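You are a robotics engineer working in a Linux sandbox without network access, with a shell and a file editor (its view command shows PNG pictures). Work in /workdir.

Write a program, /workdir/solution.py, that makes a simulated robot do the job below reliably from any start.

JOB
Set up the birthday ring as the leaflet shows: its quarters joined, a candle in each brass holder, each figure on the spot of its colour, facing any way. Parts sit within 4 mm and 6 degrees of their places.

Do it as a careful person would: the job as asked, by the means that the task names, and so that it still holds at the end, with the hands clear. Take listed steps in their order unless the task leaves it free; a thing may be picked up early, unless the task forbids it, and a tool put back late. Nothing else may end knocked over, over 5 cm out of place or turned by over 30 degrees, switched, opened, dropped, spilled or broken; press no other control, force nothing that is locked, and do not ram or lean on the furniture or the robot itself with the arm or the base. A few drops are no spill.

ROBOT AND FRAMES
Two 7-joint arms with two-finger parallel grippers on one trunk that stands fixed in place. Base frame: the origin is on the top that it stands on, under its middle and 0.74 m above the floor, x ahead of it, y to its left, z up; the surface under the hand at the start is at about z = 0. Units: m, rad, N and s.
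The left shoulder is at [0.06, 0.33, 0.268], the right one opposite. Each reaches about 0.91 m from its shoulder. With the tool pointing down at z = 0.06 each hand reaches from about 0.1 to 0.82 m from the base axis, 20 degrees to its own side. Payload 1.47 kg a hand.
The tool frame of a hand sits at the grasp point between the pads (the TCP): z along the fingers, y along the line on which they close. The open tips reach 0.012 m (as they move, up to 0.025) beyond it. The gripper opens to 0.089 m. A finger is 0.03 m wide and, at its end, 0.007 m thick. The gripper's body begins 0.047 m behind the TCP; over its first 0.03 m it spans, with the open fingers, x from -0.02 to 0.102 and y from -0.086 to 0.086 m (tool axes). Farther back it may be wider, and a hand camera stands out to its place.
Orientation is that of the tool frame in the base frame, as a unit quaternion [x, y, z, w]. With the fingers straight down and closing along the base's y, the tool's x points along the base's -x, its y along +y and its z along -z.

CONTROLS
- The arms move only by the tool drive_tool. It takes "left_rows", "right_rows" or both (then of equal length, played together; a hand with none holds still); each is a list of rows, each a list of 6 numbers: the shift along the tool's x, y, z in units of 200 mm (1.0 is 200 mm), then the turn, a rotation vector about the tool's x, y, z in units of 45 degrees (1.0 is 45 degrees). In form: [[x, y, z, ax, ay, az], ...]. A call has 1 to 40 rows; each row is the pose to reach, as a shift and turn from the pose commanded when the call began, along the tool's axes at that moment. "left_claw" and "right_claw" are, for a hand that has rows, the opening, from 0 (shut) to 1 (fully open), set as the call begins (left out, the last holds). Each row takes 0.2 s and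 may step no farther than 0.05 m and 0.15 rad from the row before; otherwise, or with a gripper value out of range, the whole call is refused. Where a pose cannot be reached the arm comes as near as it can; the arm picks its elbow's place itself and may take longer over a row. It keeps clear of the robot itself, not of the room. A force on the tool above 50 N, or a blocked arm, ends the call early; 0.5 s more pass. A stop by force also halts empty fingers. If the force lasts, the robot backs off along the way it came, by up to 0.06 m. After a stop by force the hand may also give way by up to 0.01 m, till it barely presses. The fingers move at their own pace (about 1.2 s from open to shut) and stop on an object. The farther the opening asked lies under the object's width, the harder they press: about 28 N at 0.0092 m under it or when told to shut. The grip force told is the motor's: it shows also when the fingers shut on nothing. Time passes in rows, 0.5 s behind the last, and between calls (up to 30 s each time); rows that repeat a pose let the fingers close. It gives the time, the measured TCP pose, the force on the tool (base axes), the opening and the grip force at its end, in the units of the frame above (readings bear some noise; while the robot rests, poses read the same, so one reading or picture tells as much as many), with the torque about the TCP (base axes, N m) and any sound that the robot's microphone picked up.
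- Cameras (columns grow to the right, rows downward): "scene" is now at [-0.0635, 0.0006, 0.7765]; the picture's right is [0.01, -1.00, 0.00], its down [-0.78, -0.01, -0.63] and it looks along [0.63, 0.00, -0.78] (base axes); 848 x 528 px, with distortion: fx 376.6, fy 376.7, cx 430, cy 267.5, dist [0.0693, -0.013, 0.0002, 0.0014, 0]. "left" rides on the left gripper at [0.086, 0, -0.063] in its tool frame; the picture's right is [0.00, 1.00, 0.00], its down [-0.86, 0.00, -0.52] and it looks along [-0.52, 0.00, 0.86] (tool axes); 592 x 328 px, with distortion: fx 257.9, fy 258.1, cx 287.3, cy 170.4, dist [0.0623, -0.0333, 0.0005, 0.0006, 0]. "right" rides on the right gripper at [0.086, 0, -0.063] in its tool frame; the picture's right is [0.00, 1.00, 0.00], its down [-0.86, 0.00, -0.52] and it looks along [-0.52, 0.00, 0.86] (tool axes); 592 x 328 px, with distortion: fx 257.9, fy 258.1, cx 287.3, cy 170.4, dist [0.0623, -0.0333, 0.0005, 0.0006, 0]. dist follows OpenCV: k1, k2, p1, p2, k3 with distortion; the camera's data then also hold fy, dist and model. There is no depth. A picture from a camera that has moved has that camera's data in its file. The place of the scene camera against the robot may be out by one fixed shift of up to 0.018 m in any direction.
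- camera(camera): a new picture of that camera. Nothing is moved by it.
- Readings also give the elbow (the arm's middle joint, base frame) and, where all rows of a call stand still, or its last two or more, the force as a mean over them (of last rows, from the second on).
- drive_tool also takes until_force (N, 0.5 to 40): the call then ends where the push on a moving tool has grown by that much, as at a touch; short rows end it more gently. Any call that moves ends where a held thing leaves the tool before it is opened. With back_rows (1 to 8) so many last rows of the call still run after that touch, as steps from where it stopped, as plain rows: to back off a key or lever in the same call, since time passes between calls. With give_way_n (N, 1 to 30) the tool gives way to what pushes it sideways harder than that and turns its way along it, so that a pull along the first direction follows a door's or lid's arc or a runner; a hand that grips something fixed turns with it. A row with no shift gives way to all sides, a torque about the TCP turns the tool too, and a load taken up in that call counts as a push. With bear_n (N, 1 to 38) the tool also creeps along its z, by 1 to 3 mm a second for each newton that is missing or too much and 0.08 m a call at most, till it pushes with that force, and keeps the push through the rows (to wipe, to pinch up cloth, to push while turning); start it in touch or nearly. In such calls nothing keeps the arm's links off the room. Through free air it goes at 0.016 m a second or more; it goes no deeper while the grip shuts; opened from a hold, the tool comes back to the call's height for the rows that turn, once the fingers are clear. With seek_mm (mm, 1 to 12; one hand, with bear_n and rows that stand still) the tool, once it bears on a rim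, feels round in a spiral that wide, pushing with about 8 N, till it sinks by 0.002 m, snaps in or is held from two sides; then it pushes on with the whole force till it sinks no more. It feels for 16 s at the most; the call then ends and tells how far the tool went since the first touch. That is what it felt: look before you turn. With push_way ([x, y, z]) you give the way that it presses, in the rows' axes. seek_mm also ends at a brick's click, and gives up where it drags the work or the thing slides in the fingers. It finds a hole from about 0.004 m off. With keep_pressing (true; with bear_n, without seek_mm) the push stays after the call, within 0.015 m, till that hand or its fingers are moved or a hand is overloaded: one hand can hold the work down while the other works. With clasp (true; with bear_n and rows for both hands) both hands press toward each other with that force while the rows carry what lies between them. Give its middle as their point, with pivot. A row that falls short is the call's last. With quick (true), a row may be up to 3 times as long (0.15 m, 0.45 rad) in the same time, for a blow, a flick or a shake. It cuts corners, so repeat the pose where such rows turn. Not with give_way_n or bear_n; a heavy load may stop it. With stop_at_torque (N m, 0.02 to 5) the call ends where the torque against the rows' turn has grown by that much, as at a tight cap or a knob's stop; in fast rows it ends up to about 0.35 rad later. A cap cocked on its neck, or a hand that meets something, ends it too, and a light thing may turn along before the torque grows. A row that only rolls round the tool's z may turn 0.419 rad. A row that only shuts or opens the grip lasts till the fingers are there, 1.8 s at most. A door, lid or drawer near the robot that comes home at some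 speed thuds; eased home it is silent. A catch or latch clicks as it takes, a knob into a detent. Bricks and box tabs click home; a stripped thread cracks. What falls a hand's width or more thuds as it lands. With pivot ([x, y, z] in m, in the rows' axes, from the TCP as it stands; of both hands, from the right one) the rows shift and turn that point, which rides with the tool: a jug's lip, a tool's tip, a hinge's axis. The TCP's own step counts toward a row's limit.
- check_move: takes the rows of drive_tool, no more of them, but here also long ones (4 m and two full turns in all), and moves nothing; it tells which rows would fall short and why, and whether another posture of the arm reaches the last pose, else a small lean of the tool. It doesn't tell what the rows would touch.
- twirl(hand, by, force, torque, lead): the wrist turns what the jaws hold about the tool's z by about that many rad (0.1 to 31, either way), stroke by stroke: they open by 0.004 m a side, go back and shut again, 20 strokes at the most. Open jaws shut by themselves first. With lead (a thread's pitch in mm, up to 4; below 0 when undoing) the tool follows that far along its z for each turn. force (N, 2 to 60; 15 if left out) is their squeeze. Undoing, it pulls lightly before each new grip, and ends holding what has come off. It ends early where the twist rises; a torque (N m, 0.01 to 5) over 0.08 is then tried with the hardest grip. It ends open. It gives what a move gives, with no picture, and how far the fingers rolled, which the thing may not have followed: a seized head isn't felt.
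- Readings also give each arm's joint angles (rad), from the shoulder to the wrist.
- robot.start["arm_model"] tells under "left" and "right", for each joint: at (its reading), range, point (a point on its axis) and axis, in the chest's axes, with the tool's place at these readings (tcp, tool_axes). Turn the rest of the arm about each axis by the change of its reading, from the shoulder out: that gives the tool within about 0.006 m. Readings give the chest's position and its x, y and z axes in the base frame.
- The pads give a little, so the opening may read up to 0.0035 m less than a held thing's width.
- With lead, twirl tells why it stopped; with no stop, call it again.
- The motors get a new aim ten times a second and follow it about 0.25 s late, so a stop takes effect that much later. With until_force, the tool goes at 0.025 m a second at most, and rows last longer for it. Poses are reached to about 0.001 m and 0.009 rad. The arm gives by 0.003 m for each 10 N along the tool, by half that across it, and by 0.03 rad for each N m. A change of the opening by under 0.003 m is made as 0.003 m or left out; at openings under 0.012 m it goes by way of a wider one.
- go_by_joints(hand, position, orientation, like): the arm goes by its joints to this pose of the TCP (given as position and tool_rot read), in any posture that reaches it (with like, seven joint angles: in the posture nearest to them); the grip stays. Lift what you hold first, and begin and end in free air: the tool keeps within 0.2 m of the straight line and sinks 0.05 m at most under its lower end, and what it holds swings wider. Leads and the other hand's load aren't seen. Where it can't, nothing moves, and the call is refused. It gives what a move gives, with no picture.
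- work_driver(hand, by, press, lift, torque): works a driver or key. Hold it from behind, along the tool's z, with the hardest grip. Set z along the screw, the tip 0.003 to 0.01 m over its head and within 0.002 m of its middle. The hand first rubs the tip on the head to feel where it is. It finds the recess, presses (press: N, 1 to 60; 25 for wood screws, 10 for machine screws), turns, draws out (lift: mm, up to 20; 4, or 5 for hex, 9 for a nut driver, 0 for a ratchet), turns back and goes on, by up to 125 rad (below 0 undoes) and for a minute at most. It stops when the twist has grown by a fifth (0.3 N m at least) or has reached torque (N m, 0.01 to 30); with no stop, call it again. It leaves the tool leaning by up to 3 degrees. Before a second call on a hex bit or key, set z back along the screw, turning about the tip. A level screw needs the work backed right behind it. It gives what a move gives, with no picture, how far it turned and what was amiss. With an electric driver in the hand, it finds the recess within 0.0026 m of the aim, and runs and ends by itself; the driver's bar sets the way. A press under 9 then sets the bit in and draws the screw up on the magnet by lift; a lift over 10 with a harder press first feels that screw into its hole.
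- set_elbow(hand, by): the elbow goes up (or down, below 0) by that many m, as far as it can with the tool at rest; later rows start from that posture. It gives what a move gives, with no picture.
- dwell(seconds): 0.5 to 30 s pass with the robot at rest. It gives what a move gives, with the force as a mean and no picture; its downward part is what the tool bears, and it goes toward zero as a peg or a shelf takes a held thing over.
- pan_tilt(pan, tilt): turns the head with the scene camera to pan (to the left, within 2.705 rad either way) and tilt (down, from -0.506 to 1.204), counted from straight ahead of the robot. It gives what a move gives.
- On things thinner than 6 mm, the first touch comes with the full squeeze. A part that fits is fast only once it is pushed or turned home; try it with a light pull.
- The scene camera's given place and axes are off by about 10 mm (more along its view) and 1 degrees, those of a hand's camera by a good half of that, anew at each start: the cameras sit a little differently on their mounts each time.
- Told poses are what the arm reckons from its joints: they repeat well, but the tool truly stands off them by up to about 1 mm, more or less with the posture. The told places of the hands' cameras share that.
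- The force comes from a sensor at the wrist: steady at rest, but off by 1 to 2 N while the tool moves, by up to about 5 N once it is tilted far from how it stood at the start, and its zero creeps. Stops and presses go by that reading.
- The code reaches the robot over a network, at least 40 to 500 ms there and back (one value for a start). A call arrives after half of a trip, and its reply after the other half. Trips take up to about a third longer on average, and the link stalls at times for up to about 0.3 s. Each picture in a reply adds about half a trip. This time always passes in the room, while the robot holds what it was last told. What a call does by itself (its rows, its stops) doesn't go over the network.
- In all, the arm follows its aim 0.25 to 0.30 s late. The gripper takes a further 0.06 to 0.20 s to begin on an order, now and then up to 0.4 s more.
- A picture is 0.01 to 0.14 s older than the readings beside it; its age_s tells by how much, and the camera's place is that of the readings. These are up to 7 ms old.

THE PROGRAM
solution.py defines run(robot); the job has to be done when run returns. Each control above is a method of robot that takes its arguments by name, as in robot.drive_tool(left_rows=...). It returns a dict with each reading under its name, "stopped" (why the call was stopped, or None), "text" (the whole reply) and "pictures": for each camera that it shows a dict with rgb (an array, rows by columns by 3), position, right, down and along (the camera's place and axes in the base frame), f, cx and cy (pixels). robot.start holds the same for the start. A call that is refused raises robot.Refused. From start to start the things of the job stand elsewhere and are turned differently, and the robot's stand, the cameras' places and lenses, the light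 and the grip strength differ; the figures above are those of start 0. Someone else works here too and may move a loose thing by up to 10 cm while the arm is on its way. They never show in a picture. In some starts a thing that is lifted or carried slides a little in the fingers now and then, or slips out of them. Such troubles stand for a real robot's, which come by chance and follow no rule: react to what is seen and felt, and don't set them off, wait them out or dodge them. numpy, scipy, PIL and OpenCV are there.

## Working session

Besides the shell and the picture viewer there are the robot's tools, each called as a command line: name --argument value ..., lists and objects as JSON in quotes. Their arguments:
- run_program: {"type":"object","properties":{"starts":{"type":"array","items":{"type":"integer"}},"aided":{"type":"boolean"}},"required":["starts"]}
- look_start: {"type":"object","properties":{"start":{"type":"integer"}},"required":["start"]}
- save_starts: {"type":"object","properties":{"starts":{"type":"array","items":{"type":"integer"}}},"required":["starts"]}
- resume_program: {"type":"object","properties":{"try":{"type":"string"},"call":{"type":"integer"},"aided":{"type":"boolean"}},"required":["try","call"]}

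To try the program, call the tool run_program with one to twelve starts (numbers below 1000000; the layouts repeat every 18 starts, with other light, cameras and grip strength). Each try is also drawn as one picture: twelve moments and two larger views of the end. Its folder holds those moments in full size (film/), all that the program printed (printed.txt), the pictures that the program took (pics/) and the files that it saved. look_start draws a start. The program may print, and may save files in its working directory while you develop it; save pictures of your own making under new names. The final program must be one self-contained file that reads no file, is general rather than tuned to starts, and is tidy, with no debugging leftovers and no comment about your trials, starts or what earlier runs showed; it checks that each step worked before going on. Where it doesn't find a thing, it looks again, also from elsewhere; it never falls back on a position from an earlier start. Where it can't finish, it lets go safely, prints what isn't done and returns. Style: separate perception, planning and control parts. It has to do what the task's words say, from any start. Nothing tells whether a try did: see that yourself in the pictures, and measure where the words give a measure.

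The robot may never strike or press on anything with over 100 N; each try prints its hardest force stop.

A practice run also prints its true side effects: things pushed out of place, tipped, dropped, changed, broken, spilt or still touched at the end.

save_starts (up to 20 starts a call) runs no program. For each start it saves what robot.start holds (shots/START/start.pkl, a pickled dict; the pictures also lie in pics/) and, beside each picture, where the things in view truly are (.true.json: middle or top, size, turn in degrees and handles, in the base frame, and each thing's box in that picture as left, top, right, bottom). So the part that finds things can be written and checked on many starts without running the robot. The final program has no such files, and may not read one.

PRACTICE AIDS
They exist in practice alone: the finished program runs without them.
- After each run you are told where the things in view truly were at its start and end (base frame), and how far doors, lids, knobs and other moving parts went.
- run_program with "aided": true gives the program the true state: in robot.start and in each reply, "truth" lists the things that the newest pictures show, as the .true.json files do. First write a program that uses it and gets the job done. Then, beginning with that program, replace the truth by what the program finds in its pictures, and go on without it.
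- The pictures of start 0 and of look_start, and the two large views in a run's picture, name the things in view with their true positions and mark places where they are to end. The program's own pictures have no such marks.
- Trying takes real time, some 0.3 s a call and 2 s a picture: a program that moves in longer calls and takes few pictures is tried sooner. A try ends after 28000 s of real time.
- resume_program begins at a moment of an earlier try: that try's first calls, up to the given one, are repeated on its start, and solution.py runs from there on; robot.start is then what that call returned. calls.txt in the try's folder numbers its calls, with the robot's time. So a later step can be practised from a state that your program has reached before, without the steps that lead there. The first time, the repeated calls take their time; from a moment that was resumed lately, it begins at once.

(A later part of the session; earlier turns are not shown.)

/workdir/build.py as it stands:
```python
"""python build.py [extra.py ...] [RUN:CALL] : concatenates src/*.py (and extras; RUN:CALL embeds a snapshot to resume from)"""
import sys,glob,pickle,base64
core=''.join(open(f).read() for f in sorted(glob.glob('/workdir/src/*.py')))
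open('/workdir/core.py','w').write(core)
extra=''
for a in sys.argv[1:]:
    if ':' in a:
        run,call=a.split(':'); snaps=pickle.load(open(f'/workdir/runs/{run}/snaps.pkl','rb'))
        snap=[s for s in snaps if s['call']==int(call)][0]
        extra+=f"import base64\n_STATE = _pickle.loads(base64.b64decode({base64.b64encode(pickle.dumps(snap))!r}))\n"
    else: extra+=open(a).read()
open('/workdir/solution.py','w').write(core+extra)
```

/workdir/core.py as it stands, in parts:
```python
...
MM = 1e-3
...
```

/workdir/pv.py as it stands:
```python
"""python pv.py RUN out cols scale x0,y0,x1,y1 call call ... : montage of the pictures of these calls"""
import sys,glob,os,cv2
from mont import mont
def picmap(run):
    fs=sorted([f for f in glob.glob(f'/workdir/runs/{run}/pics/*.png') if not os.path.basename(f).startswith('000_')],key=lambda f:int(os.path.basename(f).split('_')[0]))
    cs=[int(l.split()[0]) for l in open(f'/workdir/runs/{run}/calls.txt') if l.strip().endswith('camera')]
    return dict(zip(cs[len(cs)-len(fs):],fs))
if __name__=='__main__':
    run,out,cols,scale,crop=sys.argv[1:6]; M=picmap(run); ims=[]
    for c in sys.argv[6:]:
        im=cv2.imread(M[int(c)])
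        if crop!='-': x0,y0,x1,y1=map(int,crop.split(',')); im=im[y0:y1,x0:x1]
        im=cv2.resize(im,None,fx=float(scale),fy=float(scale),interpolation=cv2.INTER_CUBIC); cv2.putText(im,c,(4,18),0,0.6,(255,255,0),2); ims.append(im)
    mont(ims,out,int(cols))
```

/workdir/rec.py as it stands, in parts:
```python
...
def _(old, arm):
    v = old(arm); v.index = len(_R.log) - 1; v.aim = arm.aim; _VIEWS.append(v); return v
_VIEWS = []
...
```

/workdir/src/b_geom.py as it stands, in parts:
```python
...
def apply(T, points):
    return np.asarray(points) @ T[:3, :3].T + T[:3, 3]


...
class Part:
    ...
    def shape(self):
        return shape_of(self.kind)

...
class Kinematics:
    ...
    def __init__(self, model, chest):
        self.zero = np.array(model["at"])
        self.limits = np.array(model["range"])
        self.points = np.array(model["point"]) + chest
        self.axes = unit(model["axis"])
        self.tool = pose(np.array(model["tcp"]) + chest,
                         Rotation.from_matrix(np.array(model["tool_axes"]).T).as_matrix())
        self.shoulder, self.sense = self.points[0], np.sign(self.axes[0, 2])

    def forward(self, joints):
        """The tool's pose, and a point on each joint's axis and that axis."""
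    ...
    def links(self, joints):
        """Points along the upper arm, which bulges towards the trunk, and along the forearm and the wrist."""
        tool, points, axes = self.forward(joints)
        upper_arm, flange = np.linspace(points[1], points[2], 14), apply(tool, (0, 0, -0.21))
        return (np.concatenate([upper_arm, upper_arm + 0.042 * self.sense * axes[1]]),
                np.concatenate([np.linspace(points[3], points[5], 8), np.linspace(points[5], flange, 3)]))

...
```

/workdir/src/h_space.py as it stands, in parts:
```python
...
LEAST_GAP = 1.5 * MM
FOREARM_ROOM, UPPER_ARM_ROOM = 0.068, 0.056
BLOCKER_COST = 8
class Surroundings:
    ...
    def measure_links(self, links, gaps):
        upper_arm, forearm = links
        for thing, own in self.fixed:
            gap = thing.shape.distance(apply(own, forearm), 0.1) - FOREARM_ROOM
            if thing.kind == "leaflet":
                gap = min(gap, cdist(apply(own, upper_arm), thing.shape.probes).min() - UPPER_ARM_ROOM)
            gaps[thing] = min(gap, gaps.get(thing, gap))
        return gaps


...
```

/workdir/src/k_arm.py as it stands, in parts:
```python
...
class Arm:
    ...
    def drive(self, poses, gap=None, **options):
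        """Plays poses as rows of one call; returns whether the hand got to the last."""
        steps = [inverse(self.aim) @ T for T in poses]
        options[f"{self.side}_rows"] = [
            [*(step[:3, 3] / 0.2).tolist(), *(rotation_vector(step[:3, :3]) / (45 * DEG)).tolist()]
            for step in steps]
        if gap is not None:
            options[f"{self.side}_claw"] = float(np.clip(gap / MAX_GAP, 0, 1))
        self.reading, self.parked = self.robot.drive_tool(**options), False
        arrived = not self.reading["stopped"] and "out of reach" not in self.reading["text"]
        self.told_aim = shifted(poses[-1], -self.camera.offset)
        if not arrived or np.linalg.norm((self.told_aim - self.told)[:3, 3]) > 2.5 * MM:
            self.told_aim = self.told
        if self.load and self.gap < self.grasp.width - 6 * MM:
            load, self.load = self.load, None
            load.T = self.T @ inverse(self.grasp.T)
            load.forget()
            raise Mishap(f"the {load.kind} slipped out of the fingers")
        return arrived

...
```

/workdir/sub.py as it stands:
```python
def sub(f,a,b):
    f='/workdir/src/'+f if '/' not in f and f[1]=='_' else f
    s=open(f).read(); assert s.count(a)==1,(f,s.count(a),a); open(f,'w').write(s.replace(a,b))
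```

```bash
cd /workdir && cat > /tmp/e4.py <<'EOF'
import sys; sys.path.insert(0,'/workdir')
from sub import sub
sub('h_space.py','0.068, 0.056','0.068, 0.047')
sub('h_space.py','''                gap = min(gap, cdist(apply(own, upper_arm), thing.shape.probes).min() - UPPER_ARM_ROOM)
''','''                gap = min(gap, (cdist(apply(own, upper_arm), thing.shape.probes).min() - UPPER_ARM_ROOM) / 2)
''')
sub('b_geom.py','upper_arm + 0.042 * self.sense * axes[1]','upper_arm + self.bulge * self.sense * axes[1]')
sub('b_geom.py','''        self.shoulder, self.sense = self.points[0], np.sign(self.axes[0, 2])
''','''        self.shoulder, self.sense = self.points[0], np.sign(self.axes[0, 2])
        self.bulge = 0.042
''')
sub('k_arm.py','''        arrived = not self.reading["stopped"] and "out of reach" not in self.reading["text"]
''','''        text = self.reading["text"]
        arrived = not (self.reading["stopped"] or "out of reach" in text or "leant on" in text)
        self.kinematics.bulge += 1 * MM * ("upper arm leant on" in text)
''')
EOF
python /tmp/e4.py; python build.py; time python t_plan.py 7 12 v | cut -c1-150
```

```text
== start 7 site [ 0.474 -0.002] 0
   holder     l c6.8 (g0.0 p1.4 r0.1) w21 [0.724 0.388 0.029] az1 lean11 -> [ 0.544 -0.02   0.031] az-0 lean13 tilt77  11 14 3.8s
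   holder     l c4.4 (g0.0 p1.3 r0.0) w21 [ 0.553 -0.02   0.03 ] az-0 lean17 -> [0.606 0.072 0.032] az30 lean60 tilt0  7 17 0.3s
   blue       l c0.3 (g0.0 p0.0 r0.0) w50 [0.46  0.084 0.027] az20 lean0 -> [ 0.583 -0.002  0.027] az-90 lean0 FINAL  12 17 0.1s
   red        r c1.4 (g0.0 p0.2 r0.1) w50 [ 0.523 -0.277  0.035] az94 lean0 -> [0.474 0.107 0.027] az0 lean0 FINAL  15 15 0.0s
   green      r c0.5 (g0.0 p0.2 r0.1) w50 [ 0.654 -0.204  0.036] az96 lean1 -> [ 0.474 -0.111  0.027] az0 lean0 FINAL  16 16 0.0s
   yellow     r c0.5 (g0.0 p0.2 r0.1) w50 [ 0.426 -0.284  0.036] az94 lean0 -> [ 0.365 -0.002  0.027] az90 lean0 FINAL  15 10 0.0s
   holder     l c2.8 (g0.0 p1.4 r0.2) w21 [0.706 0.165 0.041] az-12 lean10 -> [ 0.581 -0.001  0.047] az-15 lean10 FINAL  12 8 0.4s
   holder     l c2.1 (g0.0 p1.4 r0.2) w21 [0.709 0.331 0.041] az-3 lean10 -> [ 0.473 -0.109  0.047] az-75 lean10 FINAL  11 15 0.4s
   holder     l c0.8 (g0.0 p0.4 r0.3) w21 [0.62  0.08  0.041] az-30 lean0 -> [ 0.364 -0.002  0.047] az-15 lean0 FINAL  10 9 0.1s
   holder     l c2.3 (g0.0 p2.0 r0.2) w21 [0.665 0.253 0.047] az-10 lean1 -> [0.474 0.108 0.047] az-75 lean0 FINAL  12 11 0.5s
   star       l c0.2 (g0.0 p0.0 r0.0) w12 [0.516 0.314 0.062] az-90 lean0 -> [0.529 0.093 0.062] az-30 lean0 FINAL  8 11 0.3s
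   boat       l c0.2 (g0.0 p0.0 r0.0) w12 [0.591 0.19  0.062] az-90 lean0 -> [ 0.529 -0.097  0.062] az-45 lean0 FINAL  11 10 0.3s
   lighthouse l c0.3 (g0.0 p0.2 r0.0) w12 [0.59  0.314 0.062] az-89 lean0 -> [0.569 0.053 0.062] az-30 lean0 FINAL  13 11 1.0s
   tree       l c5.4 (g2.3 p1.6 r0.2) w37 [0.588 0.41  0.047] az-88 lean20 -> [ 0.566 -0.063  0.052] az-120 lean20 FINAL  13 14 0.4s
   house      l c0.2 (g0.0 p0.0 r0.0) w12 [0.591 0.252 0.062] az-89 lean1 -> [0.379 0.053 0.062] az-45 lean0 FINAL  10 10 0.3s
   four       l c0.2 (g0.0 p0.0 r0.0) w12 [0.516 0.253 0.062] az-89 lean1 -> [ 0.379 -0.057  0.062] az-45 lean0 FINAL  9 11 0.3s
   heart      l c0.2 (g0.0 p0.0 r0.0) w12 [0.517 0.19  0.062] az-90 lean0 -> [0.419 0.093 0.062] az-30 lean0 FINAL  10 11 0.3s
   fish       l c0.4 (g0.0 p0.2 r0.0) w12 [0.516 0.376 0.062] az-90 lean1 -> [ 0.419 -0.097  0.062] az-45 lean0 FINAL  11 15 0.5s
   candle     l c0.0 (g0.0 p0.0 r0.0) w12 [0.443 0.252 0.072] az-16 lean0 -> [0.474 0.108 0.088] az-30 lean0 FINAL  11 6 0.5s
   candle     l c0.0 (g0.0 p0.0 r0.0) w12 [0.443 0.19  0.072] az-25 lean0 -> [ 0.474 -0.112  0.088] az-45 lean0 FINAL  5 10 0.0s
   candle     l c0.0 (g0.0 p0.0 r0.0) w12 [0.442 0.314 0.072] az4 lean0 -> [ 0.584 -0.002  0.088] az-30 lean0 FINAL  13 11 0.1s
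   candle     l c0.2 (g0.0 p0.2 r0.0) w12 [0.442 0.376 0.072] az3 lean0 -> [ 0.364 -0.002  0.088] az-45 lean0 FINAL  13 12 0.2s
   moves 22   12s
== start 12 site [0.454 0.006] 0
   blue       l c1.2 (g0.0 p0.0 r0.0) w50 [0.448 0.071 0.027] az-4 lean1 -> [0.563 0.006 0.027] az90 lean0 FINAL  12 15 0.0s
   red        l c1.4 (g0.0 p0.7 r0.1) w50 [ 0.535 -0.178  0.035] az-83 lean10 -> [0.451 0.115 0.026] az0 lean10 FINAL  27 15 0.1s
   green      r c3.8 (g0.7 p1.3 r0.1) w50 [ 0.675 -0.174  0.032] az81 lean15 -> [ 0.432 -0.101  0.026] az-10 lean10 FINAL  15 18 0.4s
   yellow     r c0.5 (g0.0 p0.2 r0.1) w50 [ 0.383 -0.253  0.036] az-70 lean0 -> [0.345 0.006 0.027] az90 lean0 FINAL  12 24 0.1s
   holder     l c2.3 (g0.0 p1.1 r0.3) w21 [0.621 0.255 0.047] az-5 lean1 -> [0.564 0.006 0.047] az-15 lean0 FINAL  10 9 0.4s
   holder     l c0.4 (g0.0 p0.0 r0.2) w21 [0.665 0.403 0.041] az23 lean0 -> [ 0.454 -0.104  0.047] az-75 lean0 FINAL  13 16 0.1s
   holder     l c1.4 (g0.0 p1.1 r0.3) w21 [0.621 0.317 0.047] az4 lean0 -> [0.344 0.006 0.047] az-15 lean0 FINAL  14 13 0.1s
   holder     l c1.4 (g0.0 p1.1 r0.2) w21 [0.621 0.379 0.047] az7 lean0 -> [0.454 0.116 0.047] az-75 lean0 FINAL  14 14 0.1s
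   star       l c0.2 (g0.0 p0.0 r0.0) w12 [0.473 0.317 0.062] az-90 lean0 -> [0.509 0.101 0.062] az-30 lean0 FINAL  8 11 0.0s
   boat       l c0.0 (g0.0 p0.0 r0.0) w12 [0.664 0.155 0.056] az-36 lean0 -> [ 0.509 -0.089  0.062] az-45 lean0 FINAL  7 10 0.0s
   tree       l c0.2 (g0.0 p0.0 r0.0) w12 [0.665 0.321 0.056] az-71 lean0 -> [ 0.549 -0.049  0.062] az-45 lean0 FINAL  13 12 0.0s
   lighthouse l c0.2 (g0.0 p0.0 r0.0) w12 [0.547 0.317 0.062] az-90 lean0 -> [0.549 0.061 0.062] az-30 lean0 FINAL  12 11 0.0s
   house      l c0.2 (g0.0 p0.0 r0.0) w12 [0.547 0.255 0.062] az-90 lean1 -> [0.359 0.061 0.062] az-45 lean0 FINAL  11 9 0.0s
   heart      l c0.2 (g0.0 p0.0 r0.0) w12 [0.473 0.193 0.062] az-90 lean0 -> [0.399 0.101 0.062] az-30 lean0 FINAL  9 11 0.4s
   fish       l c0.2 (g0.0 p0.0 r0.0) w12 [0.473 0.379 0.062] az-90 lean0 -> [ 0.399 -0.089  0.062] az-45 lean0 FINAL  11 14 0.4s
   candle     l c0.3 (g0.0 p0.1 r0.0) w12 [0.399 0.379 0.072] az3 lean0 -> [0.621 0.317 0.073] az-0 lean0 tilt0H  14 8 0.5s
   four       l c1.4 (g0.0 p0.2 r0.0) w12 [0.356 0.411 0.055] az-101 lean21 -> [ 0.36  -0.053  0.061] az-75 lean20 FINAL  19 14 0.1s
   candle     l c0.0 (g0.0 p0.0 r0.0) w12 [0.399 0.255 0.072] az-7 lean0 -> [0.454 0.116 0.088] az-30 lean0 FINAL  14 6 0.0s
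   candle     l c0.0 (g0.0 p0.0 r0.0) w12 [0.399 0.193 0.072] az-29 lean0 -> [0.564 0.006 0.088] az-30 lean0 FINAL  5 10 0.1s
   candle     l c0.0 (g0.0 p0.0 r0.0) w12 [0.399 0.317 0.072] az-8 lean0 -> [ 0.454 -0.104  0.088] az-45 lean0 FINAL  11 13 0.0s
   candle     l c0.0 (g0.0 p0.0 r0.0) w12 [0.621 0.317 0.073] az-0 lean0 -> [0.344 0.006 0.088] az-45 lean0 FINAL  14 14 0.1s
   moves 21   3s
real	0m16.499s
user	0m17.185s
sys	0m0.097s
```

```bash
cd /workdir && grep -n "_VIEWS" replay.py x_*.py | head -3; sed -i 's/v = old(arm); v.index = len(_R.log) - 1; v.aim = arm.aim; _VIEWS.append(v); return v/v = old(arm); v.index = len(_R.log) - 1; v.aim = arm.aim; _VIEWS.append(v.index); return v/' rec.py && cat replay.py | head -40; python build.py rec.py
```

```text
"""python replay.py RUN : feeds a run's recorded replies to the present solution.py"""
import sys,pickle,cv2,numpy as np
from pv import picmap
class Done(BaseException): pass
class Replay:
    replay=True
    class Refused(Exception): pass
    def __init__(s,run,upto=10**6): s.log=pickle.load(open(f'/workdir/runs/{run}/rec.pkl','rb')); s.i=sum(e is None for e in s.log); s.start=s.log[s.i][2]; s.upto=upto; s.pics=picmap(run)
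    def __getattr__(s,name):
        def call(**kw):
            if name=='dwell' and s.log[s.i][0]=='start' and s.i: return s.start
            s.i+=1
            if s.i>=min(len(s.log),s.upto) or s.log[s.i][0]!=name: print('replay ends at',s.i); raise Done
            if isinstance(s.log[s.i][2],str): raise s.Refused(s.log[s.i][2])
            r=s.log[s.i][2]
            if name=='camera': r=dict(r,pictures={c:dict(p,rgb=cv2.imread(s.pics[s.i])[:,:,::-1]) for c,p in r['pictures'].items()})
            return r
        return call
def replay(run,upto=10**6,quiet=False,file='/workdir/solution.py'):
    import types,io,contextlib
    m=types.ModuleType('sol'); sys.modules['sol']=m; exec(compile(open(file).read(),file,'exec'),m.__dict__)
    init=m.Job.__init__
    def keep(job,robot): init(job,robot); m.JOB=job
    m.Job.__init__=keep
    with contextlib.redirect_stdout(io.StringIO() if quiet else sys.stdout):
        try: m.run(Replay(run,upto))
        except Done: pass
    return m
if __name__=='__main__': replay(sys.argv[1],*map(int,sys.argv[2:]))
```

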